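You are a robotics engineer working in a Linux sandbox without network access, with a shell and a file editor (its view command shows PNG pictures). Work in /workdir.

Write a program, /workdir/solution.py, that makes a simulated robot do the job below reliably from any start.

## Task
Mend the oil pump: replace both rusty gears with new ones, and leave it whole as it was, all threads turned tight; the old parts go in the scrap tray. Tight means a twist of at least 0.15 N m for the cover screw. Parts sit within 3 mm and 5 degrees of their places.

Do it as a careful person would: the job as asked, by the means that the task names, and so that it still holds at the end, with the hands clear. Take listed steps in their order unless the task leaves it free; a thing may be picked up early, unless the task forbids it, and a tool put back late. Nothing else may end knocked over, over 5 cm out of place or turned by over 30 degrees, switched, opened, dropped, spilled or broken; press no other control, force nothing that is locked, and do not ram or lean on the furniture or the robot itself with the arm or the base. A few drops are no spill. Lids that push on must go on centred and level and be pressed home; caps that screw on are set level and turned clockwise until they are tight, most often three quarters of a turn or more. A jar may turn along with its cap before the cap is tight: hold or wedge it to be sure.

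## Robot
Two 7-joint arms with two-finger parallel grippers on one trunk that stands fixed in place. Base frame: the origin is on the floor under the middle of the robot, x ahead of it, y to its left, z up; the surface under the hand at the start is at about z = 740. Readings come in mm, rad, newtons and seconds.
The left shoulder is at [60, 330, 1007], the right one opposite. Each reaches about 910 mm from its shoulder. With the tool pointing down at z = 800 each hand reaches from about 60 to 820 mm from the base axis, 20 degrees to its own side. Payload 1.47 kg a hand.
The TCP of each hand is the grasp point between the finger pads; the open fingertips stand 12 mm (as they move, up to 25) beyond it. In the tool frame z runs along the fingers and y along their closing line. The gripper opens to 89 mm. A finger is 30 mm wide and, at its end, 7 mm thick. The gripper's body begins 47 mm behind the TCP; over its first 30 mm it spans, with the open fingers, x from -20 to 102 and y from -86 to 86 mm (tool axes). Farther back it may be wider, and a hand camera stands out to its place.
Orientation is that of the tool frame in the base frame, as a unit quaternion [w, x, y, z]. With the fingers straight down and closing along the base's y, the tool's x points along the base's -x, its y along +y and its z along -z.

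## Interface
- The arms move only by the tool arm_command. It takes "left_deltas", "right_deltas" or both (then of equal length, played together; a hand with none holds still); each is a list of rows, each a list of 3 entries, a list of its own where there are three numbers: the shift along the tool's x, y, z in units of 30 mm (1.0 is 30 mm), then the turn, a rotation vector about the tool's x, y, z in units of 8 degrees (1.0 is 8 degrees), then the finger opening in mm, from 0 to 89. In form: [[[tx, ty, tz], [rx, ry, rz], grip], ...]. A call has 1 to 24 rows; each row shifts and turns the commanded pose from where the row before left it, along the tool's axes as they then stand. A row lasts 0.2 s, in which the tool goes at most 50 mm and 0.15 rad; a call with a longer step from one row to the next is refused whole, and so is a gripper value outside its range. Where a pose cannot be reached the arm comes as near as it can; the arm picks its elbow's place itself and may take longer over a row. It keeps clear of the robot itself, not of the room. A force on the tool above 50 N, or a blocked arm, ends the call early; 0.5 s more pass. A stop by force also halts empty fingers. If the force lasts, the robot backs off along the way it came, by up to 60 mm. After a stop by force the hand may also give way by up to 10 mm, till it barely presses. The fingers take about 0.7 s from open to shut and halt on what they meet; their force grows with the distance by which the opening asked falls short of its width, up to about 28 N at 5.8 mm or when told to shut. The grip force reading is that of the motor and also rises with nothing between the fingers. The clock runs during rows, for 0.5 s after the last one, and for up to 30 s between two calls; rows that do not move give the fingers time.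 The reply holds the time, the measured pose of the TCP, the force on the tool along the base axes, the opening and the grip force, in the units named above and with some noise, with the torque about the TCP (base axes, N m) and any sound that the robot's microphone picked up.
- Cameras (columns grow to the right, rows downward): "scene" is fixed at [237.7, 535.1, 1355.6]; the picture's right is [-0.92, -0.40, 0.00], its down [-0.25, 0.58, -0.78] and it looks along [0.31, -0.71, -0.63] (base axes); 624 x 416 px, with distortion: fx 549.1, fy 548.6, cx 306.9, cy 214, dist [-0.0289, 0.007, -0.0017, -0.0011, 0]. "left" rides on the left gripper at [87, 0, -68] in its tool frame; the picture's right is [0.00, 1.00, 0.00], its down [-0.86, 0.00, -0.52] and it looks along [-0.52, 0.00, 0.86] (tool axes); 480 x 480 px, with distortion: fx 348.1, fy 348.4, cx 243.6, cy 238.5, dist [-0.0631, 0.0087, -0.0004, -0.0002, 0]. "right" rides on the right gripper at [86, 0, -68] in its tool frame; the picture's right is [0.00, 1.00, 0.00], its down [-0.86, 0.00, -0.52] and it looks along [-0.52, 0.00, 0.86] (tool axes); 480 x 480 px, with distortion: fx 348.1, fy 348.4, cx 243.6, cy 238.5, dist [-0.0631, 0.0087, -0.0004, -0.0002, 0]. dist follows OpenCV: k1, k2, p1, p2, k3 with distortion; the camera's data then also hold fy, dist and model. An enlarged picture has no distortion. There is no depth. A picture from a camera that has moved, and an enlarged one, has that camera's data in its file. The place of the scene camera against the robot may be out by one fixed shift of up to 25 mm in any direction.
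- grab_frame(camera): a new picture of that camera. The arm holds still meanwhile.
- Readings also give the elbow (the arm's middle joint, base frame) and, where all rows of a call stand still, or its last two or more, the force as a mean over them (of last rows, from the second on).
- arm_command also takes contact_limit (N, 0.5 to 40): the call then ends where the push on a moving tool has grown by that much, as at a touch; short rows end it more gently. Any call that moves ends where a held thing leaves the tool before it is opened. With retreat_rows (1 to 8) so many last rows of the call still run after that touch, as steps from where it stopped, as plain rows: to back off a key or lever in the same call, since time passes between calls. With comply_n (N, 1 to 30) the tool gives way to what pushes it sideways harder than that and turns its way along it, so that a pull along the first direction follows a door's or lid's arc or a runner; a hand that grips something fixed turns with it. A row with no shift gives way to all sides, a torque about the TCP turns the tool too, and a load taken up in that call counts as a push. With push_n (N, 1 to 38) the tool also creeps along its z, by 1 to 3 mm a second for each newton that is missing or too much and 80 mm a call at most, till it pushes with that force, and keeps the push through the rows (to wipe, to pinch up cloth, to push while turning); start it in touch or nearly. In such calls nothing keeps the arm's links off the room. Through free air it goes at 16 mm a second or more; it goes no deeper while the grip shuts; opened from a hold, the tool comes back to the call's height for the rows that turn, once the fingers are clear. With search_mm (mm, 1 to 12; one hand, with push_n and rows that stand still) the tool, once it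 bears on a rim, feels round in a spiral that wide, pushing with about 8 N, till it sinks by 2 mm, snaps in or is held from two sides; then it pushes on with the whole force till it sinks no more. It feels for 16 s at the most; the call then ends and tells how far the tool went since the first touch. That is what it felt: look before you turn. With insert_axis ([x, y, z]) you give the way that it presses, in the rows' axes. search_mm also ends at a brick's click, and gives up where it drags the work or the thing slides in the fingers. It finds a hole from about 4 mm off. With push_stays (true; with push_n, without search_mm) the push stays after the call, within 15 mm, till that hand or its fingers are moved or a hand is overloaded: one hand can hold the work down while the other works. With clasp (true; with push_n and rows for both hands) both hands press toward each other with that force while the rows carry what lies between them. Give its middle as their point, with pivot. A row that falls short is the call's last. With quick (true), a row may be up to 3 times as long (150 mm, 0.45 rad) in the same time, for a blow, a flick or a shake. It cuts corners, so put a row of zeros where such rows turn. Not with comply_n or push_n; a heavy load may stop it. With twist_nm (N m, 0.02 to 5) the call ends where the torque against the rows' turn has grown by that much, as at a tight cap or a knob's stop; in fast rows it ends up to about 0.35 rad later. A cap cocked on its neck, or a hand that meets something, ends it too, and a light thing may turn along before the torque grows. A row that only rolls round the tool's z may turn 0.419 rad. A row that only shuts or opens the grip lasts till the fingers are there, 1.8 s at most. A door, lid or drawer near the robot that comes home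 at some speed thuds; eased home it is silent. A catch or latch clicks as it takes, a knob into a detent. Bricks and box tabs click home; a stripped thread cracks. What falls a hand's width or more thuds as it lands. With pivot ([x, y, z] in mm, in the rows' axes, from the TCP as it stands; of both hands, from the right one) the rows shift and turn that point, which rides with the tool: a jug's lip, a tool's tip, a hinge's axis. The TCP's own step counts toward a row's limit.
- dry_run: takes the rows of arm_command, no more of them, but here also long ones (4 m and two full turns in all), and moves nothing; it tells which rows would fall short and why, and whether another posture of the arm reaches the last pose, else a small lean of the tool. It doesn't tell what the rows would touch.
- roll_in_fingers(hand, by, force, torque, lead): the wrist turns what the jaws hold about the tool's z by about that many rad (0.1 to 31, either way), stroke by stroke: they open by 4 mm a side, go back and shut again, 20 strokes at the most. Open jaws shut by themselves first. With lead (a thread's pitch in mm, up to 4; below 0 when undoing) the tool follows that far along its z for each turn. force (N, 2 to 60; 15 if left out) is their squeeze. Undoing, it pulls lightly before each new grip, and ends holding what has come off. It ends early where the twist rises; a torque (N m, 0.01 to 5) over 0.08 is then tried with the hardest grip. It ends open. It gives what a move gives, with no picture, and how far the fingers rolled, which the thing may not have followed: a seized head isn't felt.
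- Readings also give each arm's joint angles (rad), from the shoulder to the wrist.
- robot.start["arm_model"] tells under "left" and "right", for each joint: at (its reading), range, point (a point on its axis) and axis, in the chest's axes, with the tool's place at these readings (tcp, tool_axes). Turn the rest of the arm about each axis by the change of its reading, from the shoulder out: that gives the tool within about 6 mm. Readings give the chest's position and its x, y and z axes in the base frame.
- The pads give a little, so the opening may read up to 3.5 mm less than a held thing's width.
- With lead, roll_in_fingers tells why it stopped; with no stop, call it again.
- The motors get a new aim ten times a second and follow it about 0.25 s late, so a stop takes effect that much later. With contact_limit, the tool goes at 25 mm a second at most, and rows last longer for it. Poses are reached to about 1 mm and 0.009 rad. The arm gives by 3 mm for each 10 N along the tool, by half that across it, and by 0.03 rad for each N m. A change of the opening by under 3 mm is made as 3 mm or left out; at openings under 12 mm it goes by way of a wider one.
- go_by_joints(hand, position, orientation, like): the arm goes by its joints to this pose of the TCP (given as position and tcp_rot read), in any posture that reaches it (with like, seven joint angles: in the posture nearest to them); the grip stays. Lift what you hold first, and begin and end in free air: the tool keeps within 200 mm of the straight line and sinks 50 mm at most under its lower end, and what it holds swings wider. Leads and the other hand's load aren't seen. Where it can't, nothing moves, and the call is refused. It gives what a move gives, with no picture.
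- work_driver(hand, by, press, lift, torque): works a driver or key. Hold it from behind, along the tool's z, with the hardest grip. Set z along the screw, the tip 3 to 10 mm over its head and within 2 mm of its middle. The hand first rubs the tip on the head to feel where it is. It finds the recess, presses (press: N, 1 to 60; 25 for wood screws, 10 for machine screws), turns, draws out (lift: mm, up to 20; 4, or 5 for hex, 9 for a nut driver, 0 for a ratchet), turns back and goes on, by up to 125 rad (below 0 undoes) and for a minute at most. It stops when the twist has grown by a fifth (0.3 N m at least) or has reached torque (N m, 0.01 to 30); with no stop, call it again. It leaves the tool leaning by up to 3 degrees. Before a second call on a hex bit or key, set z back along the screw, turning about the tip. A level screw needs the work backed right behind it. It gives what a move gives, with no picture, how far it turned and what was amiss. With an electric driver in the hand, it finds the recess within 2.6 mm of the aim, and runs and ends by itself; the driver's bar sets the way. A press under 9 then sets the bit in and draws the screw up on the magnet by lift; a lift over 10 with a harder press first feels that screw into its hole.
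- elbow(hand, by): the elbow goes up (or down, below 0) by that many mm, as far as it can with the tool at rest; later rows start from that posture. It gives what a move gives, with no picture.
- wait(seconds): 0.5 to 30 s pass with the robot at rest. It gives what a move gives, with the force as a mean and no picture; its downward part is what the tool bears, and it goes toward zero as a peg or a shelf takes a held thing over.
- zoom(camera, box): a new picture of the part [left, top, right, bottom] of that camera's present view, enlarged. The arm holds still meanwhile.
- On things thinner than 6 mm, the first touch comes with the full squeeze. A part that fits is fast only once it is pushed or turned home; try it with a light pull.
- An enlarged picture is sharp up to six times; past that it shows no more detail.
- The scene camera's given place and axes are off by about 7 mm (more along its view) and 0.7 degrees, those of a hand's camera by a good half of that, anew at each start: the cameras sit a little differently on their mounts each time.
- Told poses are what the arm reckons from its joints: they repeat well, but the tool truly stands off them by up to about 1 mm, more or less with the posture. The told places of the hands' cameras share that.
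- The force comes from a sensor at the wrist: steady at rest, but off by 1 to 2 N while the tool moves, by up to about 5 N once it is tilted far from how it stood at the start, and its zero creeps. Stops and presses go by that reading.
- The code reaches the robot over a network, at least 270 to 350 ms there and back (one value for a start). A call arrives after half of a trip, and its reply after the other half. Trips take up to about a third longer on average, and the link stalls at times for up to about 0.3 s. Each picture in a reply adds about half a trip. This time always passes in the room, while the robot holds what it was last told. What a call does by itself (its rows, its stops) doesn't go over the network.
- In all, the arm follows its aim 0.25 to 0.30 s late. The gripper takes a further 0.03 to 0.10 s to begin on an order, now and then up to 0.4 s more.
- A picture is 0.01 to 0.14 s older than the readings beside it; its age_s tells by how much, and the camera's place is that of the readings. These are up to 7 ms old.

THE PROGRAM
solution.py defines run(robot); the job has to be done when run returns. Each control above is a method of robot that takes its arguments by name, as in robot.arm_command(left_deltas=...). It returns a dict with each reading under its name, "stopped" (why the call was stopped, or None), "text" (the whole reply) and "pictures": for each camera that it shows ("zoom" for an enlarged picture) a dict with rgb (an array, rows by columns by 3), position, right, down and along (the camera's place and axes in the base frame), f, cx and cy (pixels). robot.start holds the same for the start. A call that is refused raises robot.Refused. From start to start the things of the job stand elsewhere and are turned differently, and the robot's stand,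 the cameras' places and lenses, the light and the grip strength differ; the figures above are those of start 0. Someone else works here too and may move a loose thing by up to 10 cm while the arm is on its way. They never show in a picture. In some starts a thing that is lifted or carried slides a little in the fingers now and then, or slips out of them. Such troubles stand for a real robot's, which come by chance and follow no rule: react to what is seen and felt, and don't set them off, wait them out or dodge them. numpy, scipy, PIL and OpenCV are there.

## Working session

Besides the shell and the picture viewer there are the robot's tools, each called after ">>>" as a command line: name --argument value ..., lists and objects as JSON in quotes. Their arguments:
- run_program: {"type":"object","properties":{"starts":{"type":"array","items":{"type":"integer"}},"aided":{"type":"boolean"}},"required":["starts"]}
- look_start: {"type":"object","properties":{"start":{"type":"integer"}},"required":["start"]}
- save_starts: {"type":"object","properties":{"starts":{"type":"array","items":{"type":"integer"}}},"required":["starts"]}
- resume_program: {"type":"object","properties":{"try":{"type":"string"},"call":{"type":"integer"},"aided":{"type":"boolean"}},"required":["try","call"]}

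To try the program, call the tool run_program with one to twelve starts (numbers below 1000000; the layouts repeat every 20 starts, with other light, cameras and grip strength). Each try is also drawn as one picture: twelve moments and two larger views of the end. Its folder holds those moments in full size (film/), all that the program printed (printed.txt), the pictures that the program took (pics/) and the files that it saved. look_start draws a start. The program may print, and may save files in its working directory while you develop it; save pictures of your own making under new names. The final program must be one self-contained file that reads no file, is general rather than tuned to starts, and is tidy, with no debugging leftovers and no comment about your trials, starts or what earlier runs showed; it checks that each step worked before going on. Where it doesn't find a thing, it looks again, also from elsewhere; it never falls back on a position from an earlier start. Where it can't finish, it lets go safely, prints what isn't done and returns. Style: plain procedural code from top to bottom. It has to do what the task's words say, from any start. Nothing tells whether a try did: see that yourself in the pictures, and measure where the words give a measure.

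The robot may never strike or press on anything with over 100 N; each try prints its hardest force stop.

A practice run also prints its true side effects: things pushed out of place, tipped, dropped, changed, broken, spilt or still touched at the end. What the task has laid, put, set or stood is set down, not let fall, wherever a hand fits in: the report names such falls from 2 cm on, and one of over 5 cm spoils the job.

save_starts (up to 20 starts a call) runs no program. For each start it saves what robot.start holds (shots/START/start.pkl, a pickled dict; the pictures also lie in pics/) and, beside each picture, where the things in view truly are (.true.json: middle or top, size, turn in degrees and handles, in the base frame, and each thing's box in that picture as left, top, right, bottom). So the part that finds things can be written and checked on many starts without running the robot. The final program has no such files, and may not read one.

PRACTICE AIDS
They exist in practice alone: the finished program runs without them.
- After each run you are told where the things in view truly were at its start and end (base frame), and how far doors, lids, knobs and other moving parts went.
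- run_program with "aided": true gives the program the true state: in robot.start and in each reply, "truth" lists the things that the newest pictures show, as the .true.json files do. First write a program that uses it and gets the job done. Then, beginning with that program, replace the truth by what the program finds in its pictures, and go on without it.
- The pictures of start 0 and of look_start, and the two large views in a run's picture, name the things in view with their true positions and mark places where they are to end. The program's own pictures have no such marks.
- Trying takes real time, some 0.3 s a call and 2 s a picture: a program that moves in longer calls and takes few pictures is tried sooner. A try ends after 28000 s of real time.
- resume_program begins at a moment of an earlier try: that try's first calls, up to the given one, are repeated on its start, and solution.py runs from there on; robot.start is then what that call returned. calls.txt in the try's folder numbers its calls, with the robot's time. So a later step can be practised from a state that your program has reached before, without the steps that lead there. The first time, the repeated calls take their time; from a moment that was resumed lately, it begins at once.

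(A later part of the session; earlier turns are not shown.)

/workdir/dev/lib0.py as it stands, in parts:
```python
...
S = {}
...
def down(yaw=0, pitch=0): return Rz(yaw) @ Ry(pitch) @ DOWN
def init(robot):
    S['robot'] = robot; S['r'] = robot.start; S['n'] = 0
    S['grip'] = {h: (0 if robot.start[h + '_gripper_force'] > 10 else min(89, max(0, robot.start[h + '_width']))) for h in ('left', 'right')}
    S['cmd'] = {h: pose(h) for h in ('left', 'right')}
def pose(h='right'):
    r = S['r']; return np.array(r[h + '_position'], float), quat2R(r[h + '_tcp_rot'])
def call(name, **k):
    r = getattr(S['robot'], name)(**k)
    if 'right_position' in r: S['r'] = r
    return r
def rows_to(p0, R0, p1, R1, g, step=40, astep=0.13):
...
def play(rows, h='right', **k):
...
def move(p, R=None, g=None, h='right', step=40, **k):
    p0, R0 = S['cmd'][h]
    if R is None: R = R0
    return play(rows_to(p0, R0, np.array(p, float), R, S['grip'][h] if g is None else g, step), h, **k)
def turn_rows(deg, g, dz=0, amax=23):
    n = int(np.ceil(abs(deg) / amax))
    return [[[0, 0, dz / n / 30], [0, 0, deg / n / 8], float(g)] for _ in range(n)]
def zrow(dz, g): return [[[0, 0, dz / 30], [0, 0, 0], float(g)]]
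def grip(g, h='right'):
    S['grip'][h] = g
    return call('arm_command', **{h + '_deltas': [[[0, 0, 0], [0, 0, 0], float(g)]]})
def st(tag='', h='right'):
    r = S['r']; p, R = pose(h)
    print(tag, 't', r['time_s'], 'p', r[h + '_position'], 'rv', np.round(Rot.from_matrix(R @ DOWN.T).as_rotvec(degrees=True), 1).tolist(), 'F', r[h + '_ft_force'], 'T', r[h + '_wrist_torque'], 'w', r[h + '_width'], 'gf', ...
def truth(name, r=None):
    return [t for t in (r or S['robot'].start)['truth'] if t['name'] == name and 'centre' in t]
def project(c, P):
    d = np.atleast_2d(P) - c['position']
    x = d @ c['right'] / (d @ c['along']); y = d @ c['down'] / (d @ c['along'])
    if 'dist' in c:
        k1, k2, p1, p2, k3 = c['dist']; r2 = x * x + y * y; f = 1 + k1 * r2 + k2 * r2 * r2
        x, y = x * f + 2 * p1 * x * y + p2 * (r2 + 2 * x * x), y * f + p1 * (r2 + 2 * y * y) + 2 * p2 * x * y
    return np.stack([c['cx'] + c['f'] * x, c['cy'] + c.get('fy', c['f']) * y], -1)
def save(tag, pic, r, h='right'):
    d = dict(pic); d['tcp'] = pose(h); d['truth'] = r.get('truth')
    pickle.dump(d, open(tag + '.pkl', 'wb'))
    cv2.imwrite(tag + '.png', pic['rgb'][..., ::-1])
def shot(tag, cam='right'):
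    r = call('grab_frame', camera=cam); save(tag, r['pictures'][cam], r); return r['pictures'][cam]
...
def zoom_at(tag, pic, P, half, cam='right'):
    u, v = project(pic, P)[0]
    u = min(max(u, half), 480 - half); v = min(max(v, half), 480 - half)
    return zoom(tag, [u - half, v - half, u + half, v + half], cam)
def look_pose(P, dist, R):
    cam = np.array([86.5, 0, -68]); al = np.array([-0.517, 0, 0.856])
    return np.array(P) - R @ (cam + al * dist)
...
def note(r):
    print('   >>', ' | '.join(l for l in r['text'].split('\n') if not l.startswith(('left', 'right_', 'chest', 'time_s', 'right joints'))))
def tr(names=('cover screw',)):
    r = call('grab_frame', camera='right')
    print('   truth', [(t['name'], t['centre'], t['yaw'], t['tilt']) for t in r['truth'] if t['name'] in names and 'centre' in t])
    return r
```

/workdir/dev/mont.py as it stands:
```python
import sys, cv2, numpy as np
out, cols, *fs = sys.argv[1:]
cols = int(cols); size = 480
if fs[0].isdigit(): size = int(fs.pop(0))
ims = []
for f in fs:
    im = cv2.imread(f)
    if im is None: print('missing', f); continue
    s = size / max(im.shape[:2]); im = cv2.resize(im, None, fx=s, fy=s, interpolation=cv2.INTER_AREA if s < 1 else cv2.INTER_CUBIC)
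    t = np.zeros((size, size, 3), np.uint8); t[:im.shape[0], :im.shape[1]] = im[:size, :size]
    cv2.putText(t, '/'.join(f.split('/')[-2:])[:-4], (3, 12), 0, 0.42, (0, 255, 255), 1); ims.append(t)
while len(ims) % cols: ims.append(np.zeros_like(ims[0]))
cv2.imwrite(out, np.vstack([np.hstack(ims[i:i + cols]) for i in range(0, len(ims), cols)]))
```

>>> run_program --starts '[0]' --aided true

```text
start 0: the program ran to its end; ended at 57 s after 39 calls; force stops 0; side effects: op key is still touched; picture: runs/008_start0/film.png
truly, at the start (base frame, mm): new gear middle [491.0, 53.0, 757.0], turned 1.0 degrees; new gear middle [620.0, -143.0, 757.0], turned -28.0 degrees; wear plate middle [500.0, -70.0, 799.0], turned -90.0 degrees; pump cover middle [500.0, -70.0, 817.0], turned -90.0 degrees; cover screw middle [500.0, -26.0, 806.0], turned -90.0 degrees; cover screw middle [500.0, -114.0, 806.0], turned -90.0 degrees; scrap tray top [500.0, 144.0, 744.0], turned -95.0 degrees; hex key middle [363.0, -157.0, 788.0], turned -116.0 degrees; key block middle [363.0, -156.0, 760.0], turned -116.0 degrees; gear block middle [490.0, -245.0, 755.0], turned -90.0 degrees; scrap tray middle [500.0, 144.0, 755.0], turned -95.0 degrees; copper bearing shell middle [478.0, 340.0, 760.0], turned 180.0 degrees; rod flange nut middle [390.0, 360.0, 746.0], turned -73.0 degrees; silver bearing shell middle [522.0, 340.0, 760.0], turned 180.0 degrees
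truly, at the end (base frame, mm): new gear middle [491.0, 53.0, 757.0], turned 1.0 degrees; new gear middle [620.0, -143.0, 757.0], turned -28.0 degrees; wear plate middle [500.0, -70.0, 799.0], turned -90.0 degrees; pump cover middle [500.0, -70.0, 817.0], turned -90.0 degrees; cover screw middle [500.0, -26.0, 806.0], turned -90.0 degrees; cover screw middle [500.0, -114.0, 806.0], turned -102.0 degrees; scrap tray top [500.0, 144.0, 744.0], turned -95.0 degrees; hex key middle [500.0, -26.0, 873.0], turned -90.0 degrees; scrap tray middle [500.0, 144.0, 755.0], turned -95.0 degrees; key block middle [363.0, -156.0, 760.0], turned -116.0 degrees; leaflet middle [755.0, -57.0, 873.0], turned -102.0 degrees; gear block middle [490.0, -245.0, 755.0], turned -90.0 degrees; rod flange nut middle [390.0, 360.0, 746.0], turned -73.0 degrees; rod flange nut middle [390.0, 420.0, 746.0], turned -90.0 degrees; copper bearing shell middle [478.0, 340.0, 760.0], turned 180.0 degrees; silver bearing shell middle [522.0, 340.0, 760.0], turned 180.0 degrees
 t 9.1 p [500.1, -114.1, 844.6] rv [0.0, 0.4, -70.0] F [2.0, 0.8, 0.4] T [0.0, -0.04, 0.06] w 12.5 gf 28.5 stop 
tw 0.16 t 10.7 p [500.0, -114.1, 844.6] rv [-0.1, 0.0, -75.7] F [0.7, 0.3, 0.7] T [0.03, -0.04, 0.05] w 12.5 gf 28.3 stop stopped in row 3 (right hand): the torque grew by the amount asked; the commanded pose is 
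   truth [('cover screw', [500.0, -26.0, 806.0], -90.0, 0), ('cover screw', [500.0, -114.0, 806.0], -97.0, 0)]
tw 0.20 t 18.8 p [500.3, -113.4, 845.6] rv [0.1, 0.1, -105.6] F [-1.3, -0.4, 4.3] T [-0.03, -0.01, 0.06] w 13.3 gf 27.8 stop 
   truth [('cover screw', [500.0, -26.0, 806.0], -90.0, 0), ('cover screw', [500.0, -114.0, 806.0], -102.0, 0)]
tw 0.25 t 25.7 p [500.2, -114.0, 845.1] rv [0.0, -0.1, -75.6] F [0.2, 0.3, 1.0] T [-0.02, -0.03, 0.11] w 11.8 gf 28.0 stop stopped in row 4 (right hand): the torque grew by the amount asked; the commanded pose is 
   truth [('cover screw', [500.0, -26.0, 806.0], -90.0, 0), ('cover screw', [500.0, -114.0, 806.0], -102.0, 0)]
tw 0.30 t 34.7 p [500.1, -114.0, 843.6] rv [-0.0, -0.0, -106.0] F [0.1, -0.2, 0.0] T [0.0, -0.04, 0.1] w 13.3 gf 27.9 stop 
   truth [('cover screw', [500.0, -26.0, 806.0], -90.0, 0), ('cover screw', [500.0, -114.0, 806.0], -102.0, 0)]
 t 48.0 p [362.4, -156.6, 830.2] rv [0.1, -0.1, -116.2] F [-0.3, 0.1, -0.1] T [-0.01, -0.04, 0.0] w 39.5 gf 0.0 stop 
 t 49.6 p [362.5, -156.5, 830.2] rv [0.3, -0.3, -116.2] F [-0.1, 0.3, 0.1] T [-0.04, -0.05, 0.0] w 16.0 gf 28.2 stop 
lifted t 51.5 p [362.5, -156.8, 919.2] rv [-0.0, -0.1, -116.2] F [-0.4, 0.3, -0.4] T [-0.03, -0.06, 0.0] w 16.0 gf 28.1 stop 
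   truth [('hex key', [363.0, -156.0, 877.0], -116.0, 0)]
   truth [('hex key', [500.0, -26.0, 888.0], -90.0, 0)]
 t 56.5 p [500.2, -25.7, 916.1] rv [-0.0, -0.0, -90.1] F [-0.2, 0.1, -0.4] T [-0.01, -0.03, 0.0] w 16.0 gf 27.6 stop
```

```bash
cd /workdir
cat > dev/e8.py <<'EOF'
def run(robot):
    init(robot)
    for i in range(4):
        r = call('work_driver', hand='right', by=-15, press=10, lift=5); st(); note(r); print(r.keys())
        tr(('cover screw', 'hex key')); shot('d%d' % i)
EOF
cat dev/lib0.py dev/e8.py > solution.py
```

```text
(no output)
```

>>> resume_program --try "008_start0" --call 39 --aided true

```text
start 0: the program ran to its end; ended at 253 s after 12 calls; force stops 0; side effects: op key is still touched; picture: runs/009_start0/film.png
truly, at the start (base frame, mm): new gear middle [491.0, 53.0, 757.0], turned 1.0 degrees; new gear middle [620.0, -143.0, 757.0], turned -28.0 degrees; wear plate middle [500.0, -70.0, 799.0], turned -90.0 degrees; pump cover middle [500.0, -70.0, 817.0], turned -90.0 degrees; cover screw middle [500.0, -26.0, 806.0], turned -90.0 degrees; cover screw middle [500.0, -114.0, 806.0], turned -90.0 degrees; scrap tray top [500.0, 144.0, 744.0], turned -95.0 degrees; hex key middle [363.0, -157.0, 788.0], turned -116.0 degrees; key block middle [363.0, -156.0, 760.0], turned -116.0 degrees; gear block middle [490.0, -245.0, 755.0], turned -90.0 degrees; scrap tray middle [500.0, 144.0, 755.0], turned -95.0 degrees; copper bearing shell middle [478.0, 340.0, 760.0], turned 180.0 degrees; rod flange nut middle [390.0, 360.0, 746.0], turned -73.0 degrees; silver bearing shell middle [522.0, 340.0, 760.0], turned 180.0 degrees
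truly, at the end (base frame, mm): new gear middle [491.0, 53.0, 757.0], turned 1.0 degrees; new gear middle [620.0, -143.0, 757.0], turned -28.0 degrees; wear plate middle [500.0, -70.0, 799.0], turned -90.0 degrees; pump cover middle [500.0, -70.0, 817.0], turned -90.0 degrees; cover screw middle [500.0, -26.0, 814.0], turned -5.0 degrees; cover screw middle [500.0, -114.0, 806.0], turned -102.0 degrees; scrap tray top [500.0, 144.0, 744.0], turned -95.0 degrees; hex key middle [499.0, -26.0, 877.0], turned 25.0 degrees; scrap tray middle [500.0, 144.0, 755.0], turned -95.0 degrees; key block middle [363.0, -156.0, 760.0], turned -116.0 degrees; leaflet middle [755.0, -57.0, 873.0], turned -102.0 degrees; gear block middle [490.0, -245.0, 755.0], turned -90.0 degrees; rod flange nut middle [390.0, 360.0, 746.0], turned -73.0 degrees; rod flange nut middle [390.0, 420.0, 746.0], turned -90.0 degrees; copper bearing shell middle [478.0, 340.0, 760.0], turned 180.0 degrees; silver bearing shell middle [522.0, 340.0, 760.0], turned 180.0 degrees
t_position', 'right_tcp_rot', 'right_ft_force', 'right_wrist_torque', 'right_width', 'right_gripper_force', 'right_joint angles', 'right_elbow', 'chest position', 'chest axes', 'turned', 'truth', 'pictures'])
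   truth [('cover screw', [500.0, -25.0, 808.0], 34.0, 0), ('cover screw', [500.0, -114.0, 806.0], -102.0, 0), ('hex key', [499.0, -26.0, 871.0], 3.0, 0)]
 t 165.0 p [499.8, -25.3, 910.8] rv [0.2, -0.2, 12.5] F [-0.4, 0.3, -0.1] T [-0.06, -0.12, -0.01] w 16.0 gf 28.0 stop 
   >> turned: -14.975
dict_keys(['stopped', 'text', 'time_s', 'left_position', 'left_tcp_rot', 'left_ft_force', 'left_wrist_torque', 'left_width', 'left_gripper_force', 'left_joint angles', 'left_elbow', 'right_position', 'right_tcp_rot', 'right_ft_force', 'right_wrist_torque', 'right_width', 'right_gripper_force', 'right_joint angles', 'right_elbow', 'chest position', 'chest axes', 'turned', 'truth', 'pictures'])
   truth [('cover screw', [500.0, -26.0, 811.0], 164.0, 0), ('cover screw', [500.0, -114.0, 806.0], -102.0, 0), ('hex key', [500.0, -26.0, 869.0], 13.0, 1)]
 t 213.9 p [498.8, -25.1, 918.8] rv [-0.3, 0.0, 30.1] F [-0.9, 0.1, -0.2] T [-0.01, -0.14, 0.0] w 16.0 gf 27.9 stop 
   >> turned: -13.038
dict_keys(['stopped', 'text', 'time_s', 'left_position', 'left_tcp_rot', 'left_ft_force', 'left_wrist_torque', 'left_width', 'left_gripper_force', 'left_joint angles', 'left_elbow', 'right_position', 'right_tcp_rot', 'right_ft_force', 'right_wrist_torque', 'right_width', 'right_gripper_force', 'right_joint angles', 'right_elbow', 'chest position', 'chest axes', 'turned', 'truth', 'pictures'])
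   truth [('cover screw', [500.0, -26.0, 813.0], -176.0, 0), ('cover screw', [500.0, -114.0, 806.0], -102.0, 0), ('hex key', [499.0, -26.0, 877.0], 30.0, 0)]
 t 252.2 p [499.1, -26.0, 919.1] rv [0.0, 0.0, 25.3] F [-0.8, 0.2, -0.1] T [-0.03, -0.14, -0.01] w 16.0 gf 28.2 stop it comes no further out
   >> turned: -9.529 | stopped: it comes no further out
dict_keys(['stopped', 'text', 'time_s', 'left_position', 'left_tcp_rot', 'left_ft_force', 'left_wrist_torque', 'left_width', 'left_gripper_force', 'left_joint angles', 'left_elbow', 'right_position', 'right_tcp_rot', 'right_ft_force', 'right_wrist_torque', 'right_width', 'right_gripper_force', 'right_joint angles', 'right_elbow', 'chest position', 'chest axes', 'turned', 'truth', 'pictures'])
   truth [('cover screw', [500.0, -26.0, 814.0], -5.0, 0), ('cover screw', [500.0, -114.0, 806.0], -102.0, 0), ('hex key', [499.0, -26.0, 877.0], 25.0, 0)]
```

```bash
cd /workdir/runs; ls -ld --time-style=full-iso 00*; ls -l --time-style=full-iso ../solution.py;  head -2 009_start0/printed.txt; cat 009_start0/calls.txt | tail -13; python3 ../dev/mont.py ../v/a.png 3 008_start0/k0.png 008_start0/k1.png 008_start0/k2.png 008_start0/k4.png 009_start0/d1.png 009_start0/d3.png
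```

```text
drwxr-xr-x 4 agent agent 4096 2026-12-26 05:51:11.689034671 +0000 002_start0
drwxr-xr-x 4 agent agent 4096 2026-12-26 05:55:47.585046308 +0000 003_start0
drwxr-xr-x 4 agent agent 4096 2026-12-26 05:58:45.801053825 +0000 004_start0
drwxr-xr-x 4 agent agent 4096 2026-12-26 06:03:29.465065789 +0000 005_start0
drwxr-xr-x 4 agent agent 4096 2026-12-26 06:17:03.065100106 +0000 006_start0
drwxr-xr-x 4 agent agent 4096 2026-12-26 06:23:08.161115505 +0000 007_start0
drwxr-xr-x 4 agent agent 4096 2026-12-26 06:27:49.329127364 +0000 008_start0
drwxr-xr-x 4 agent agent 4096 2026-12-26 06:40:32.201159541 +0000 009_start0
-rw-r--r-- 1 agent agent 5764 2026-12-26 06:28:04.141160089 +0000 ../solution.py
 t 111.6 p [499.5, -26.0, 912.9] rv [0.1, -0.1, 3.0] F [-0.4, 0.4, -0.4] T [-0.06, -0.06, 0.0] w 16.0 gf 27.8 stop 
   >> turned: -8.063
39 56.9 s grab_frame
40 111.6 s work_driver
41 111.9 s grab_frame
42 112.3 s grab_frame
43 165.0 s work_driver
44 165.4 s grab_frame
45 165.9 s grab_frame
46 213.9 s work_driver
47 214.3 s grab_frame
48 214.8 s grab_frame
49 252.2 s work_driver
50 252.5 s grab_frame
51 253.0 s grab_frame
```

View /workdir/v/a.png

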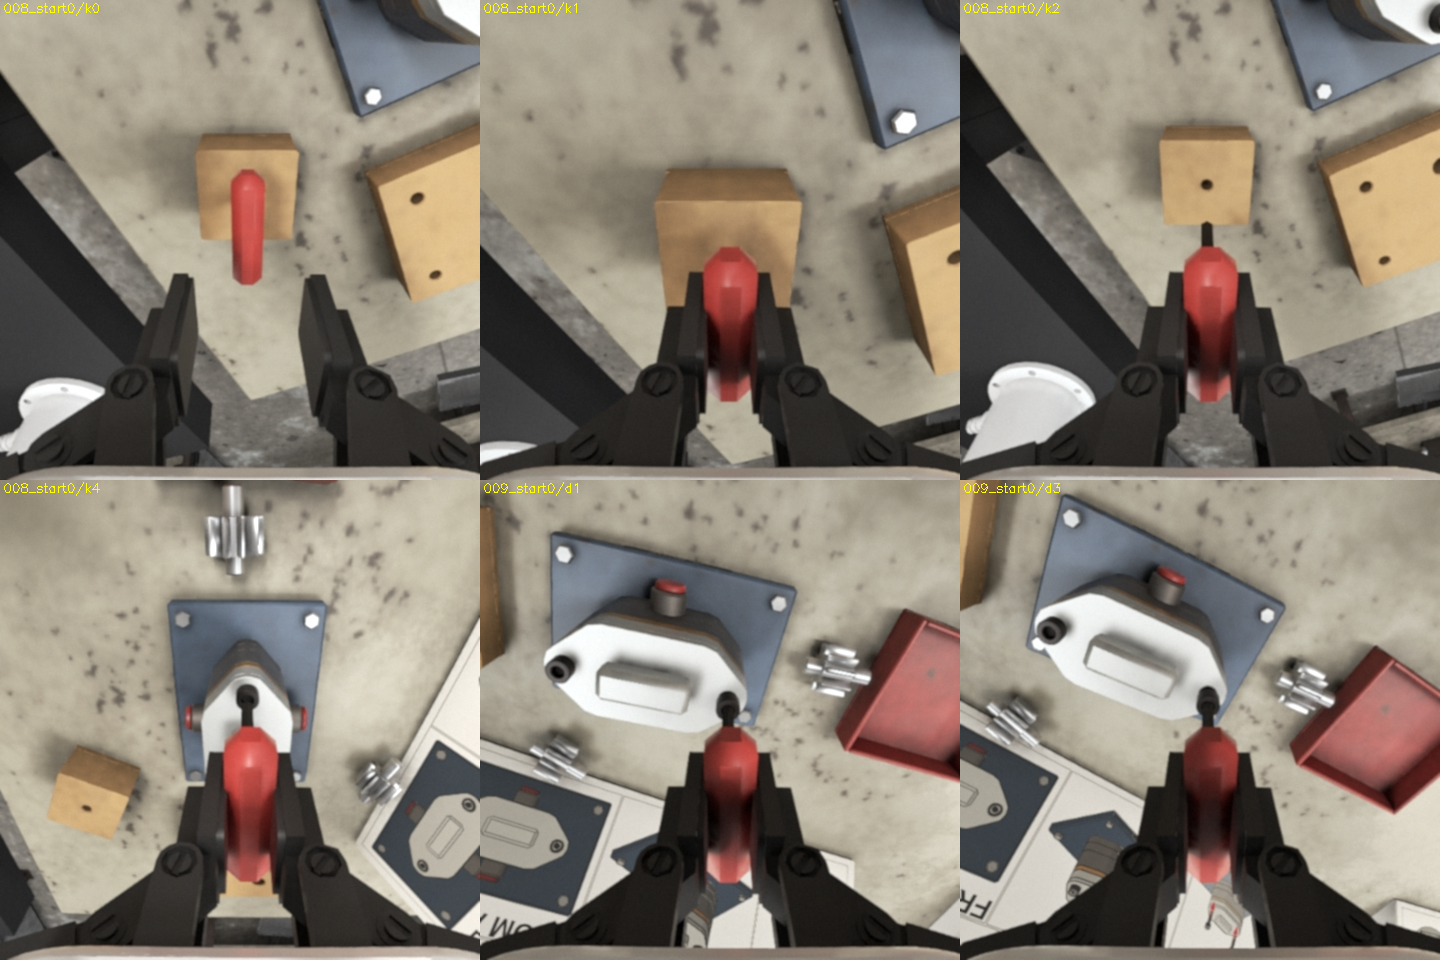

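```bash
cd /workdir
cat > dev/e9.py <<'EOF'
def run(robot):
    init(robot); t0 = time.time(); print('start', time.strftime('%X'))
    def T(tag): print(tag, round(time.time() - t0, 1), S['r']['time_s'])
    move([400, 200, 1090], down(0), h='left'); T('mv')
    r = call('grab_frame', camera='left'); save('sl', r['pictures']['left'], r, 'left'); T('pic')
    move([400, -200, 1090], down(0)); T('mv')
    pic = shot('sr'); T('pic')
    P = np.array(truth('pump cover')[0]['centre'])
    R = down(0, -20)
    move([P[0] - 130, P[1] - 30, 1000], R); T('mv'); r = call('grab_frame', camera='right'); save('card', r['pictures']['right'], r)
    print([t for t in r['truth'] if t['name'] == 'leaflet'])
    for i, t in enumerate(truth('new gear')):
        Q = np.array(t['centre']); R = down(0, 0)
        move(look_pose(Q, 290, R), R); T('mv')
        pic = shot('g%d' % i); zoom_at('gz%d' % i, pic, Q, 45); T('pics')
    print('end', time.strftime('%X'))
EOF
cat dev/lib0.py dev/e9.py > solution.py
```

```text
(no output)
```

>>> run_program --starts '[2,5,6,11,13,15,18,4]' --aided true

```text
start 2: the program ran to its end; ended at 13 s after 12 calls; force stops 0; side effects: none; picture: runs/010_start2/film.png
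truly, at the start (base frame, mm): new gear middle [746.0, -279.0, 764.0], turned 138.0 degrees; new gear middle [562.0, -150.0, 757.0], turned 10.0 degrees; wear plate middle [650.0, -20.0, 799.0], turned -90.0 degrees; pump cover middle [650.0, -20.0, 817.0], turned -90.0 degrees; cover screw middle [650.0, 24.0, 806.0], turned -90.0 degrees; cover screw middle [650.0, -64.0, 806.0], turned -90.0 degrees; scrap tray top [587.0, 148.0, 744.0], turned -46.0 degrees; hex key middle [533.0, -267.0, 788.0], turned -119.0 degrees; key block middle [533.0, -267.0, 760.0], turned -119.0 degrees; gear block middle [536.0, -65.0, 755.0], turned -82.0 degrees; scrap tray middle [587.0, 148.0, 755.0], turned -46.0 degrees; rod flange nut middle [540.0, 410.0, 746.0], turned -73.0 degrees; copper bearing shell middle [628.0, 390.0, 760.0], turned 180.0 degrees; rod flange nut middle [540.0, 470.0, 746.0], turned -90.0 degrees; silver bearing shell middle [672.0, 390.0, 760.0], turned 180.0 degrees; shell board middle [650.0, 425.0, 751.0], turned -180.0 degrees
truly, at the end (base frame, mm): new gear middle [746.0, -279.0, 764.0], turned 138.0 degrees; new gear middle [562.0, -150.0, 757.0], turned 10.0 degrees; wear plate middle [650.0, -20.0, 799.0], turned -90.0 degrees; pump cover middle [650.0, -20.0, 817.0], turned -90.0 degrees; cover screw middle [650.0, 24.0, 806.0], turned -90.0 degrees; cover screw middle [650.0, -64.0, 806.0], turned -90.0 degrees; scrap tray top [587.0, 148.0, 744.0], turned -46.0 degrees; hex key middle [533.0, -267.0, 788.0], turned -119.0 degrees; gear block middle [536.0, -65.0, 755.0], turned -82.0 degrees; key block middle [533.0, -267.0, 760.0], turned -119.0 degrees; scrap tray middle [587.0, 148.0, 755.0], turned -46.0 degrees; rod flange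 nut middle [540.0, 410.0, 746.0], turned -73.0 degrees; copper bearing shell middle [628.0, 390.0, 760.0], turned 180.0 degrees
start 06:42:09
mv 2.0 1.1
pic 3.4 1.1
mv 5.1 2.8
pic 6.4 2.8
mv 9.5 5.5
[{'name': 'leaflet', 'centre': [916.0, 71.0, 873.0], 'size': [420.0, 193.0, 265.0], 'yaw': -81.0, 'tilt': 0, 'foot_top_z': [740.0, 1005.0]}]
mv 14.2 8.7
pics 16.5 8.7
mv 18.5 11.8
pics 21.3 11.8
end 06:42:30

start 5: the program ran to its end; ended at 11 s after 12 calls; force stops 0; side effects: none; picture: runs/010_start5/film.png
truly, at the start (base frame, mm): new gear middle [649.0, -112.0, 758.0], turned 168.0 degrees; new gear middle [542.0, -20.0, 758.0], turned 27.0 degrees; wear plate middle [650.0, -20.0, 799.0], turned -90.0 degrees; pump cover middle [650.0, -20.0, 817.0], turned -90.0 degrees; cover screw middle [650.0, 24.0, 806.0], turned -90.0 degrees; cover screw middle [650.0, -64.0, 806.0], turned -90.0 degrees; scrap tray top [584.0, 143.0, 744.0], turned -125.0 degrees; hex key middle [565.0, -202.0, 788.0], turned -103.0 degrees; key block middle [565.0, -202.0, 760.0], turned -103.0 degrees; gear block middle [684.0, -200.0, 755.0], turned -71.0 degrees; scrap tray middle [584.0, 143.0, 755.0], turned -125.0 degrees
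truly, at the end (base frame, mm): new gear middle [649.0, -112.0, 758.0], turned 168.0 degrees; new gear middle [542.0, -20.0, 758.0], turned 27.0 degrees; wear plate middle [650.0, -20.0, 799.0], turned -90.0 degrees; pump cover middle [650.0, -20.0, 817.0], turned -90.0 degrees; cover screw middle [650.0, 24.0, 806.0], turned -90.0 degrees; cover screw middle [650.0, -64.0, 806.0], turned -90.0 degrees; scrap tray top [584.0, 143.0, 744.0], turned -125.0 degrees; hex key middle [565.0, -202.0, 788.0], turned -103.0 degrees; key block middle [565.0, -202.0, 760.0], turned -103.0 degrees; scrap tray middle [584.0, 143.0, 755.0], turned -125.0 degrees; gear block middle [684.0, -200.0, 755.0], turned -71.0 degrees; rod flange nut middle [540.0, 410.0, 746.0], turned -73.0 degrees; copper bearing shell middle [628.0, 390.0, 760.0], turned 180.0 degrees
start 06:42:48
mv 1.0 1.1
pic 2.4 1.1
mv 3.4 2.8
pic 4.4 2.8
mv 6.0 5.4
[{'name': 'leaflet', 'centre': [916.0, -93.0, 873.0], 'size': [420.0, 193.0, 265.0], 'yaw': -74.0, 'tilt': 0, 'foot_top_z': [740.0, 1005.0]}]
mv 10.0 7.6
pics 12.6 7.6
mv 14.3 10.1
pics 16.9 10.1
end 06:43:05

start 6: the program ran to its end; ended at 16 s after 12 calls; force stops 0; side effects: none; picture: runs/010_start6/film.png
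truly, at the start (base frame, mm): new gear middle [732.0, -345.0, 764.0], turned -171.0 degrees; new gear middle [532.0, -41.0, 758.0], turned 31.0 degrees; wear plate middle [650.0, -70.0, 799.0], turned -90.0 degrees; pump cover middle [650.0, -70.0, 817.0], turned -90.0 degrees; cover screw middle [650.0, -26.0, 806.0], turned -90.0 degrees; cover screw middle [650.0, -114.0, 806.0], turned -90.0 degrees; scrap tray top [665.0, 124.0, 744.0], turned -88.0 degrees; hex key middle [541.0, -185.0, 788.0], turned -90.0 degrees; key block middle [541.0, -185.0, 760.0], turned -90.0 degrees; scrap tray middle [665.0, 124.0, 755.0], turned -88.0 degrees
truly, at the end (base frame, mm): new gear middle [732.0, -345.0, 764.0], turned -171.0 degrees; new gear middle [532.0, -41.0, 758.0], turned 31.0 degrees; wear plate middle [650.0, -70.0, 799.0], turned -90.0 degrees; pump cover middle [650.0, -70.0, 817.0], turned -90.0 degrees; cover screw middle [650.0, -26.0, 806.0], turned -90.0 degrees; cover screw middle [650.0, -114.0, 806.0], turned -90.0 degrees; scrap tray top [665.0, 124.0, 744.0], turned -88.0 degrees; hex key middle [541.0, -185.0, 788.0], turned -90.0 degrees; key block middle [541.0, -185.0, 760.0], turned -90.0 degrees; scrap tray middle [665.0, 124.0, 755.0], turned -88.0 degrees; gear block middle [640.0, -245.0, 755.0], turned -90.0 degrees; rod flange nut middle [540.0, 360.0, 746.0], turned -73.0 degrees; copper bearing shell middle [628.0, 340.0, 760.0], turned 180.0 degrees; rod flange nut middle [540.0, 420.0, 746.0], turned -90.0 degrees
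start 06:42:05
mv 1.8 1.3
pic 3.1 1.3
mv 5.2 3.1
pic 7.0 3.1
mv 9.7 5.7
[]
mv 16.0 9.6
pics 18.9 9.6
mv 21.9 14.4
pics 25.3 14.4
end 06:42:30

start 11: the program ran to its end; ended at 14 s after 12 calls; force stops 0; side effects: none; picture: runs/010_start11/film.png
truly, at the start (base frame, mm): new gear middle [757.0, 0.0, 764.0], turned -151.0 degrees; new gear middle [538.0, -23.0, 758.0], turned 146.0 degrees; wear plate middle [650.0, 30.0, 799.0], turned -90.0 degrees; pump cover middle [650.0, 30.0, 817.0], turned -90.0 degrees; cover screw middle [650.0, 74.0, 806.0], turned -90.0 degrees; cover screw middle [650.0, -14.0, 806.0], turned -90.0 degrees; scrap tray top [724.0, 236.0, 744.0], turned -93.0 degrees; hex key middle [511.0, -151.0, 788.0], turned -118.0 degrees; key block middle [511.0, -151.0, 760.0], turned -118.0 degrees; gear block middle [640.0, -145.0, 755.0], turned -90.0 degrees
truly, at the end (base frame, mm): new gear middle [757.0, 0.0, 764.0], turned -151.0 degrees; new gear middle [538.0, -23.0, 758.0], turned 146.0 degrees; wear plate middle [650.0, 30.0, 799.0], turned -90.0 degrees; pump cover middle [650.0, 30.0, 817.0], turned -90.0 degrees; cover screw middle [650.0, 74.0, 806.0], turned -90.0 degrees; cover screw middle [650.0, -14.0, 806.0], turned -90.0 degrees; scrap tray top [724.0, 236.0, 744.0], turned -93.0 degrees; hex key middle [511.0, -151.0, 788.0], turned -118.0 degrees; key block middle [511.0, -151.0, 760.0], turned -118.0 degrees; gear block middle [640.0, -145.0, 755.0], turned -90.0 degrees; scrap tray middle [724.0, 236.0, 755.0], turned -93.0 degrees
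start 06:42:08
mv 1.3 1.2
pic 2.8 1.2
mv 4.8 3.2
pic 6.3 3.2
mv 9.4 6.0
[]
mv 14.3 8.8
pics 16.8 8.8
mv 18.9 12.4
pics 22.0 12.4
end 06:42:30

start 13: the program ran to its end; ended at 15 s after 12 calls; force stops 0; side effects: none; picture: runs/010_start13/film.png
truly, at the start (base frame, mm): new gear middle [702.0, -276.0, 764.0], turned -156.0 degrees; new gear middle [482.0, -95.0, 758.0], turned 37.0 degrees; wear plate middle [600.0, -70.0, 799.0], turned -90.0 degrees; pump cover middle [600.0, -70.0, 817.0], turned -90.0 degrees; cover screw middle [600.0, -26.0, 806.0], turned -90.0 degrees; cover screw middle [600.0, -114.0, 806.0], turned -90.0 degrees; scrap tray top [533.0, 115.0, 744.0], turned -104.0 degrees; hex key middle [413.0, -312.0, 788.0], turned -89.0 degrees; key block middle [413.0, -312.0, 760.0], turned -89.0 degrees; scrap tray middle [533.0, 115.0, 755.0], turned -104.0 degrees; gear block middle [590.0, -245.0, 755.0], turned -90.0 degrees; rod flange nut middle [490.0, 360.0, 746.0], turned -73.0 degrees; copper bearing shell middle [578.0, 340.0, 760.0], turned 180.0 degrees; silver bearing shell middle [622.0, 340.0, 760.0], turned 180.0 degrees; rod flange nut middle [490.0, 420.0, 746.0], turned -90.0 degrees; shell board middle [600.0, 375.0, 751.0], turned -180.0 degrees
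truly, at the end (base frame, mm): new gear middle [702.0, -276.0, 764.0], turned -156.0 degrees; new gear middle [482.0, -95.0, 758.0], turned 37.0 degrees; wear plate middle [600.0, -70.0, 799.0], turned -90.0 degrees; pump cover middle [600.0, -70.0, 817.0], turned -90.0 degrees; cover screw middle [600.0, -26.0, 806.0], turned -90.0 degrees; cover screw middle [600.0, -114.0, 806.0], turned -90.0 degrees; scrap tray top [533.0, 115.0, 744.0], turned -104.0 degrees; hex key middle [413.0, -312.0, 788.0], turned -89.0 degrees; key block middle [413.0, -312.0, 760.0], turned -89.0 degrees; gear block middle [590.0, -245.0, 755.0], turned -90.0 degrees; scrap tray middle [533.0, 115.0, 755.0], turned -104.0 degrees; rod flange nut middle [490.0, 360.0, 746.0], turned -73.0 degrees; copper bearing shell middle [578.0, 340.0, 760.0], turned 180.0 degrees; rod flange nut middle [490.0, 420.0, 746.0], turned -90.0 degrees; silver bearing shell middle [622.0, 340.0, 760.0], turned 180.0 degrees; shell board middle [600.0, 375.0, 751.0], turned -180.0 degrees
start 06:42:41
mv 1.6 1.1
pic 2.9 1.1
mv 4.1 3.0
pic 5.3 3.0
mv 7.2 5.5
[{'name': 'leaflet', 'centre': [841.0, 45.0, 873.0], 'size': [420.0, 193.0, 265.0], 'yaw': -79.0, 'tilt': 0, 'foot_top_z': [740.0, 1005.0]}]
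mv 11.6 9.1
pics 13.7 9.1
mv 16.1 13.3
pics 18.8 13.3
end 06:43:00

start 15: the program ran to its end; ended at 13 s after 12 calls; force stops 0; side effects: none; picture: runs/010_start15/film.png
truly, at the start (base frame, mm): new gear middle [747.0, -223.0, 764.0], turned 90.0 degrees; new gear middle [742.0, -100.0, 758.0], turned 99.0 degrees; wear plate middle [650.0, 30.0, 799.0], turned -90.0 degrees; pump cover middle [650.0, 30.0, 817.0], turned -90.0 degrees; cover screw middle [650.0, 74.0, 806.0], turned -90.0 degrees; cover screw middle [650.0, -14.0, 806.0], turned -90.0 degrees; scrap tray top [698.0, 214.0, 744.0], turned -61.0 degrees; hex key middle [503.0, -83.0, 788.0], turned -93.0 degrees; key block middle [503.0, -83.0, 760.0], turned -93.0 degrees; gear block middle [660.0, -125.0, 755.0], turned -84.0 degrees; scrap tray middle [698.0, 214.0, 755.0], turned -61.0 degrees; rod flange nut middle [540.0, 460.0, 746.0], turned -73.0 degrees; copper bearing shell middle [628.0, 440.0, 760.0], turned 180.0 degrees; silver bearing shell middle [672.0, 440.0, 760.0], turned 180.0 degrees
truly, at the end (base frame, mm): new gear middle [747.0, -223.0, 764.0], turned 90.0 degrees; new gear middle [742.0, -100.0, 758.0], turned 99.0 degrees; wear plate middle [650.0, 30.0, 799.0], turned -90.0 degrees; pump cover middle [650.0, 30.0, 817.0], turned -90.0 degrees; cover screw middle [650.0, 74.0, 806.0], turned -90.0 degrees; cover screw middle [650.0, -14.0, 806.0], turned -90.0 degrees; scrap tray top [698.0, 214.0, 744.0], turned -61.0 degrees; gear block middle [660.0, -125.0, 755.0], turned -84.0 degrees; hex key middle [503.0, -83.0, 788.0], turned -93.0 degrees; key block middle [503.0, -83.0, 760.0], turned -93.0 degrees; leaflet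 middle [910.0, 13.0, 873.0], turned -85.0 degrees; scrap tray middle [698.0, 214.0, 755.0], turned -61.0 degrees
start 06:42:46
mv 1.2 1.1
pic 2.3 1.1
mv 3.5 2.9
pic 4.8 2.9
mv 7.0 6.5
[{'name': 'leaflet', 'centre': [910.0, 13.0, 873.0], 'size': [420.0, 193.0, 265.0], 'yaw': -85.0, 'tilt': 0, 'foot_top_z': [740.0, 1005.0]}]
mv 11.9 9.5
pics 14.7 9.5
mv 16.4 12.2
pics 18.9 12.2
end 06:43:05

start 18: the program ran to its end; ended at 12 s after 12 calls; force stops 0; side effects: none; picture: runs/010_start18/film.png
truly, at the start (base frame, mm): new gear middle [511.0, -178.0, 761.0], turned 10.0 degrees; new gear middle [471.0, -348.0, 758.0], turned 152.0 degrees; wear plate middle [550.0, -70.0, 799.0], turned -90.0 degrees; pump cover middle [550.0, -70.0, 817.0], turned -90.0 degrees; cover screw middle [550.0, -26.0, 806.0], turned -90.0 degrees; cover screw middle [550.0, -114.0, 806.0], turned -90.0 degrees; scrap tray top [486.0, 70.0, 744.0], turned -75.0 degrees; hex key middle [367.0, -283.0, 788.0], turned -79.0 degrees; key block middle [367.0, -283.0, 760.0], turned -79.0 degrees; scrap tray middle [486.0, 70.0, 755.0], turned -75.0 degrees; gear block middle [534.0, -264.0, 755.0], turned -117.0 degrees; copper bearing shell middle [528.0, 340.0, 760.0], turned 180.0 degrees; rod flange nut middle [440.0, 360.0, 746.0], turned -73.0 degrees; silver bearing shell middle [572.0, 340.0, 760.0], turned 180.0 degrees; shell board middle [550.0, 375.0, 751.0], turned -180.0 degrees; rod flange nut middle [440.0, 420.0, 746.0], turned -90.0 degrees
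truly, at the end (base frame, mm): new gear middle [511.0, -178.0, 761.0], turned 10.0 degrees; new gear middle [471.0, -348.0, 758.0], turned 152.0 degrees; wear plate middle [550.0, -70.0, 799.0], turned -90.0 degrees; pump cover middle [550.0, -70.0, 817.0], turned -90.0 degrees; cover screw middle [550.0, -26.0, 806.0], turned -90.0 degrees; scrap tray top [486.0, 70.0, 744.0], turned -75.0 degrees; hex key middle [367.0, -283.0, 788.0], turned -79.0 degrees; key block middle [367.0, -283.0, 760.0], turned -79.0 degrees; gear block middle [534.0, -264.0, 755.0], turned -117.0 degrees; scrap tray middle [486.0, 70.0, 755.0], turned -75.0 degrees; rod flange nut middle [440.0, 360.0, 746.0], turned -73.0 degrees; copper bearing shell middle [528.0, 340.0, 760.0], turned 180.0 degrees; silver bearing shell middle [572.0, 340.0, 760.0], turned 180.0 degrees; rod flange nut middle [440.0, 420.0, 746.0], turned -90.0 degrees; shell board middle [550.0, 375.0, 751.0], turned -180.0 degrees; short wrist pin middle [550.0, 415.0, 757.0], turned -90.0 degrees
start 06:42:43
mv 1.3 1.3
pic 2.6 1.3
mv 3.8 2.8
pic 5.0 2.8
mv 6.4 5.0
[{'name': 'leaflet', 'centre': [796.0, -109.0, 873.0], 'size': [420.0, 193.0, 265.0], 'yaw': -97.0, 'tilt': 0, 'foot_top_z': [740.0, 1005.0]}]
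mv 9.8 7.0
pics 11.8 7.0
mv 14.7 10.7
pics 17.9 10.7
end 06:43:00

start 4: the program ran to its end; ended at 13 s after 12 calls; force stops 0; side effects: none; picture: runs/010_start4/film.png
truly, at the start (base frame, mm): new gear middle [453.0, 45.0, 764.0], turned -66.0 degrees; new gear middle [526.0, -76.0, 757.0], turned -91.0 degrees; wear plate middle [550.0, 80.0, 799.0], turned -90.0 degrees; pump cover middle [550.0, 80.0, 817.0], turned -90.0 degrees; cover screw middle [550.0, 124.0, 806.0], turned -90.0 degrees; cover screw middle [550.0, 36.0, 806.0], turned -90.0 degrees; scrap tray top [467.0, 259.0, 744.0], turned -119.0 degrees; hex key middle [409.0, -63.0, 788.0], turned -102.0 degrees; key block middle [409.0, -63.0, 760.0], turned -102.0 degrees; scrap tray middle [467.0, 259.0, 755.0], turned -119.0 degrees; gear block middle [609.0, -91.0, 755.0], turned -89.0 degrees
truly, at the end (base frame, mm): new gear middle [453.0, 45.0, 764.0], turned -66.0 degrees; new gear middle [526.0, -76.0, 757.0], turned -91.0 degrees; wear plate middle [550.0, 80.0, 799.0], turned -90.0 degrees; pump cover middle [550.0, 80.0, 817.0], turned -90.0 degrees; cover screw middle [550.0, 124.0, 806.0], turned -90.0 degrees; cover screw middle [550.0, 36.0, 806.0], turned -90.0 degrees; scrap tray top [467.0, 259.0, 744.0], turned -119.0 degrees; hex key middle [409.0, -63.0, 788.0], turned -102.0 degrees; key block middle [409.0, -63.0, 760.0], turned -102.0 degrees; gear block middle [609.0, -91.0, 755.0], turned -89.0 degrees; scrap tray middle [467.0, 259.0, 755.0], turned -119.0 degrees; leaflet middle [859.0, 20.0, 873.0], turned -93.0 degrees
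start 06:42:08
mv 2.1 1.1
pic 3.7 1.1
mv 6.6 3.3
pic 8.1 3.3
mv 11.6 6.9
[]
mv 15.9 9.6
pics 18.3 9.6
mv 20.1 12.3
pics 23.4 12.3
end 06:42:31
```

```bash
cd /workdir; for d in runs/01*; do echo $d; cat $d/printed.txt | tr '\n' ';' | cut -c1-420; echo; done
```

```text
runs/010_start11
start 06:42:08;mv 1.3 1.2;pic 2.8 1.2;mv 4.8 3.2;pic 6.3 3.2;mv 9.4 6.0;[];mv 14.3 8.8;pics 16.8 8.8;mv 18.9 12.4;pics 22.0 12.4;end 06:42:30;

runs/010_start13
start 06:42:41;mv 1.6 1.1;pic 2.9 1.1;mv 4.1 3.0;pic 5.3 3.0;mv 7.2 5.5;[{'name': 'leaflet', 'centre': [841.0, 45.0, 873.0], 'size': [420.0, 193.0, 265.0], 'yaw': -79.0, 'tilt': 0, 'foot_top_z': [740.0, 1005.0]}];mv 11.6 9.1;pics 13.7 9.1;mv 16.1 13.3;pics 18.8 13.3;end 06:43:00;

runs/010_start15
start 06:42:46;mv 1.2 1.1;pic 2.3 1.1;mv 3.5 2.9;pic 4.8 2.9;mv 7.0 6.5;[{'name': 'leaflet', 'centre': [910.0, 13.0, 873.0], 'size': [420.0, 193.0, 265.0], 'yaw': -85.0, 'tilt': 0, 'foot_top_z': [740.0, 1005.0]}];mv 11.9 9.5;pics 14.7 9.5;mv 16.4 12.2;pics 18.9 12.2;end 06:43:05;

runs/010_start18
start 06:42:43;mv 1.3 1.3;pic 2.6 1.3;mv 3.8 2.8;pic 5.0 2.8;mv 6.4 5.0;[{'name': 'leaflet', 'centre': [796.0, -109.0, 873.0], 'size': [420.0, 193.0, 265.0], 'yaw': -97.0, 'tilt': 0, 'foot_top_z': [740.0, 1005.0]}];mv 9.8 7.0;pics 11.8 7.0;mv 14.7 10.7;pics 17.9 10.7;end 06:43:00;

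runs/010_start2
start 06:42:09;mv 2.0 1.1;pic 3.4 1.1;mv 5.1 2.8;pic 6.4 2.8;mv 9.5 5.5;[{'name': 'leaflet', 'centre': [916.0, 71.0, 873.0], 'size': [420.0, 193.0, 265.0], 'yaw': -81.0, 'tilt': 0, 'foot_top_z': [740.0, 1005.0]}];mv 14.2 8.7;pics 16.5 8.7;mv 18.5 11.8;pics 21.3 11.8;end 06:42:30;

runs/010_start4
start 06:42:08;mv 2.1 1.1;pic 3.7 1.1;mv 6.6 3.3;pic 8.1 3.3;mv 11.6 6.9;[];mv 15.9 9.6;pics 18.3 9.6;mv 20.1 12.3;pics 23.4 12.3;end 06:42:31;

runs/010_start5
start 06:42:48;mv 1.0 1.1;pic 2.4 1.1;mv 3.4 2.8;pic 4.4 2.8;mv 6.0 5.4;[{'name': 'leaflet', 'centre': [916.0, -93.0, 873.0], 'size': [420.0, 193.0, 265.0], 'yaw': -74.0, 'tilt': 0, 'foot_top_z': [740.0, 1005.0]}];mv 10.0 7.6;pics 12.6 7.6;mv 14.3 10.1;pics 16.9 10.1;end 06:43:05;

runs/010_start6
start 06:42:05;mv 1.8 1.3;pic 3.1 1.3;mv 5.2 3.1;pic 7.0 3.1;mv 9.7 5.7;[];mv 16.0 9.6;pics 18.9 9.6;mv 21.9 14.4;pics 25.3 14.4;end 06:42:30;
```

```bash
cd /workdir
cat >> dev/lib0.py <<'EOF'
SH = {'left': np.array([60., 330, 1007]), 'right': np.array([60., -330, 1007])}
def azim(h, p): return np.degrees(np.arctan2(p[1] - SH[h][1], p[0] - SH[h][0]))
def fit_yaw(h, p, yaw, period=360, near=None):
    az = azim(h, p); s = 1 if h == 'left' else -1
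    c = [yaw + k * period for k in range(-720 // period, 720 // period + 1) if -10 < s * (yaw + k * period - az) < 350]
    near = S.get('yaw' + h, 0) if near is None else near
    return min(c, key=lambda y: abs(y - near))
def goto(h, p, yaw, g=None, pitch=0, **k):
    p0, R0 = S['cmd'][h]; y0 = S.get('yaw' + h, 0); p = np.array(p, float)
    g = S['grip'][h] if g is None else g
    rows = []
    n = int(abs(yaw - y0) // 100) + 1
    tilt0 = Rot.from_matrix(down(y0).T @ R0).as_rotvec(); tilt1 = Rot.from_matrix(down(yaw).T @ down(yaw, pitch)).as_rotvec()
    pa, Ra = p0, R0
    for i in range(1, n + 1):
        pb = p0 + (p - p0) * i / n; Rb = down(y0 + (yaw - y0) * i / n) @ Rot.from_rotvec(tilt0 + (tilt1 - tilt0) * i / n).as_matrix()
        rows += rows_to(pa, Ra, pb, Rb, g, 45, 0.145); pa, Ra = pb, Rb
    S['yaw' + h] = yaw
    return play(rows, h, **k)
def hshot(h, tag, P=None, half=60):
    r = call('grab_frame', camera=h); pic = r['pictures'][h]; save(tag, pic, r, h)
    if P is not None:
        u, v = project(pic, P)[0]; u = min(max(u, half), 480 - half); v = min(max(v, half), 480 - half)
        r2 = call('zoom', camera=h, box=[int(x) for x in (u - half, v - half, u + half, v + half)]); save(tag + 'z', r2['pictures']['zoom'], r2, h)
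    print('   truth', tag, [(t['name'][-5:], t['centre'], t['yaw'], t['tilt']) for t in r.get('truth', []) if t['name'] in S.get('watch', ()) and 'centre' in t])
    return r
EOF
cat > dev/e10.py <<'EOF'
def undo(h, P, tipz):
    az = azim(h, P)
    y0 = fit_yaw(h, P, 0, 60, near=(az - 290 if h == 'right' else az + 50))
    goto(h, [P[0], P[1], 840 + tipz], S['yaw' + h]); goto(h, [P[0], P[1], 840 + tipz], y0)
    goto(h, [P[0], P[1], 829 + tipz], y0)
    hshot(h, 'over%d' % P[1], [P[0], P[1], 826], 40)
    r = move([P[0], P[1], 816 + tipz], h=h, contact_limit=5, step=2); st('seat', h)
    r = play(turn_rows(-0.1, 0) * 3, h, push_n=6, search_mm=2) if pose(h)[0][2] > 823.5 + tipz else None
    if r: st('search', h); note(r)
    z = pose(h)[0][2]; print('depth', 826 + tipz - z)
    rise = 0
    for i in range(11):
        dz = min(8, rise + 0.833) - rise; rise += dz
        play(zrow(-0.6, 0) + turn_rows(-240, 0, amax=24) + zrow(-8, 0) + zrow(0, 0) + turn_rows(240, 0, amax=24) + zrow(8.6 - dz, 0), h); st('stroke', h)
        if i in (2, 10): hshot(h, 'u%d_%d' % (P[1], i))
    play(zrow(-12, 0), h)
def run(robot):
    init(robot); t0 = time.time()
    S['watch'] = ('cover screw', 'hex key')
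    C = np.array(truth('pump cover')[0]['centre']); h = 'left' if C[1] > 0 else 'right'; o = 'left' if h == 'right' else 'right'
    move([250, 380 * (1 if o == 'left' else -1), 1100], h=o)
    k = truth('hex key')[0]; K = np.array(k['centre']); ky = fit_yaw(h, K, k['yaw'], 180)
    goto(h, [K[0], K[1], 900], ky, g=40); hshot(h, 'k0', K, 100)
    goto(h, [K[0], K[1], 815], ky, contact_limit=4); grip(0, h); st('key', h)
    goto(h, [K[0], K[1], 910], ky); hshot(h, 'k1', [K[0], K[1], 841], 40)
    for s in (-1, 1):
        undo(h, [C[0], C[1] + 44 * s], 69); print('real', time.time() - t0)
    goto(h, pose(h)[0], ky); goto(h, [K[0], K[1], 910], ky); goto(h, [K[0], K[1], 853], ky); st('', h)
    goto(h, [K[0], K[1], 812], ky, contact_limit=4); st('key in', h); grip(40, h); goto(h, [K[0], K[1], 900], ky); hshot(h, 'k2')
    print('real', time.time() - t0)
EOF
cat dev/lib0.py dev/e10.py > solution.py
```

```text
(no output)
```

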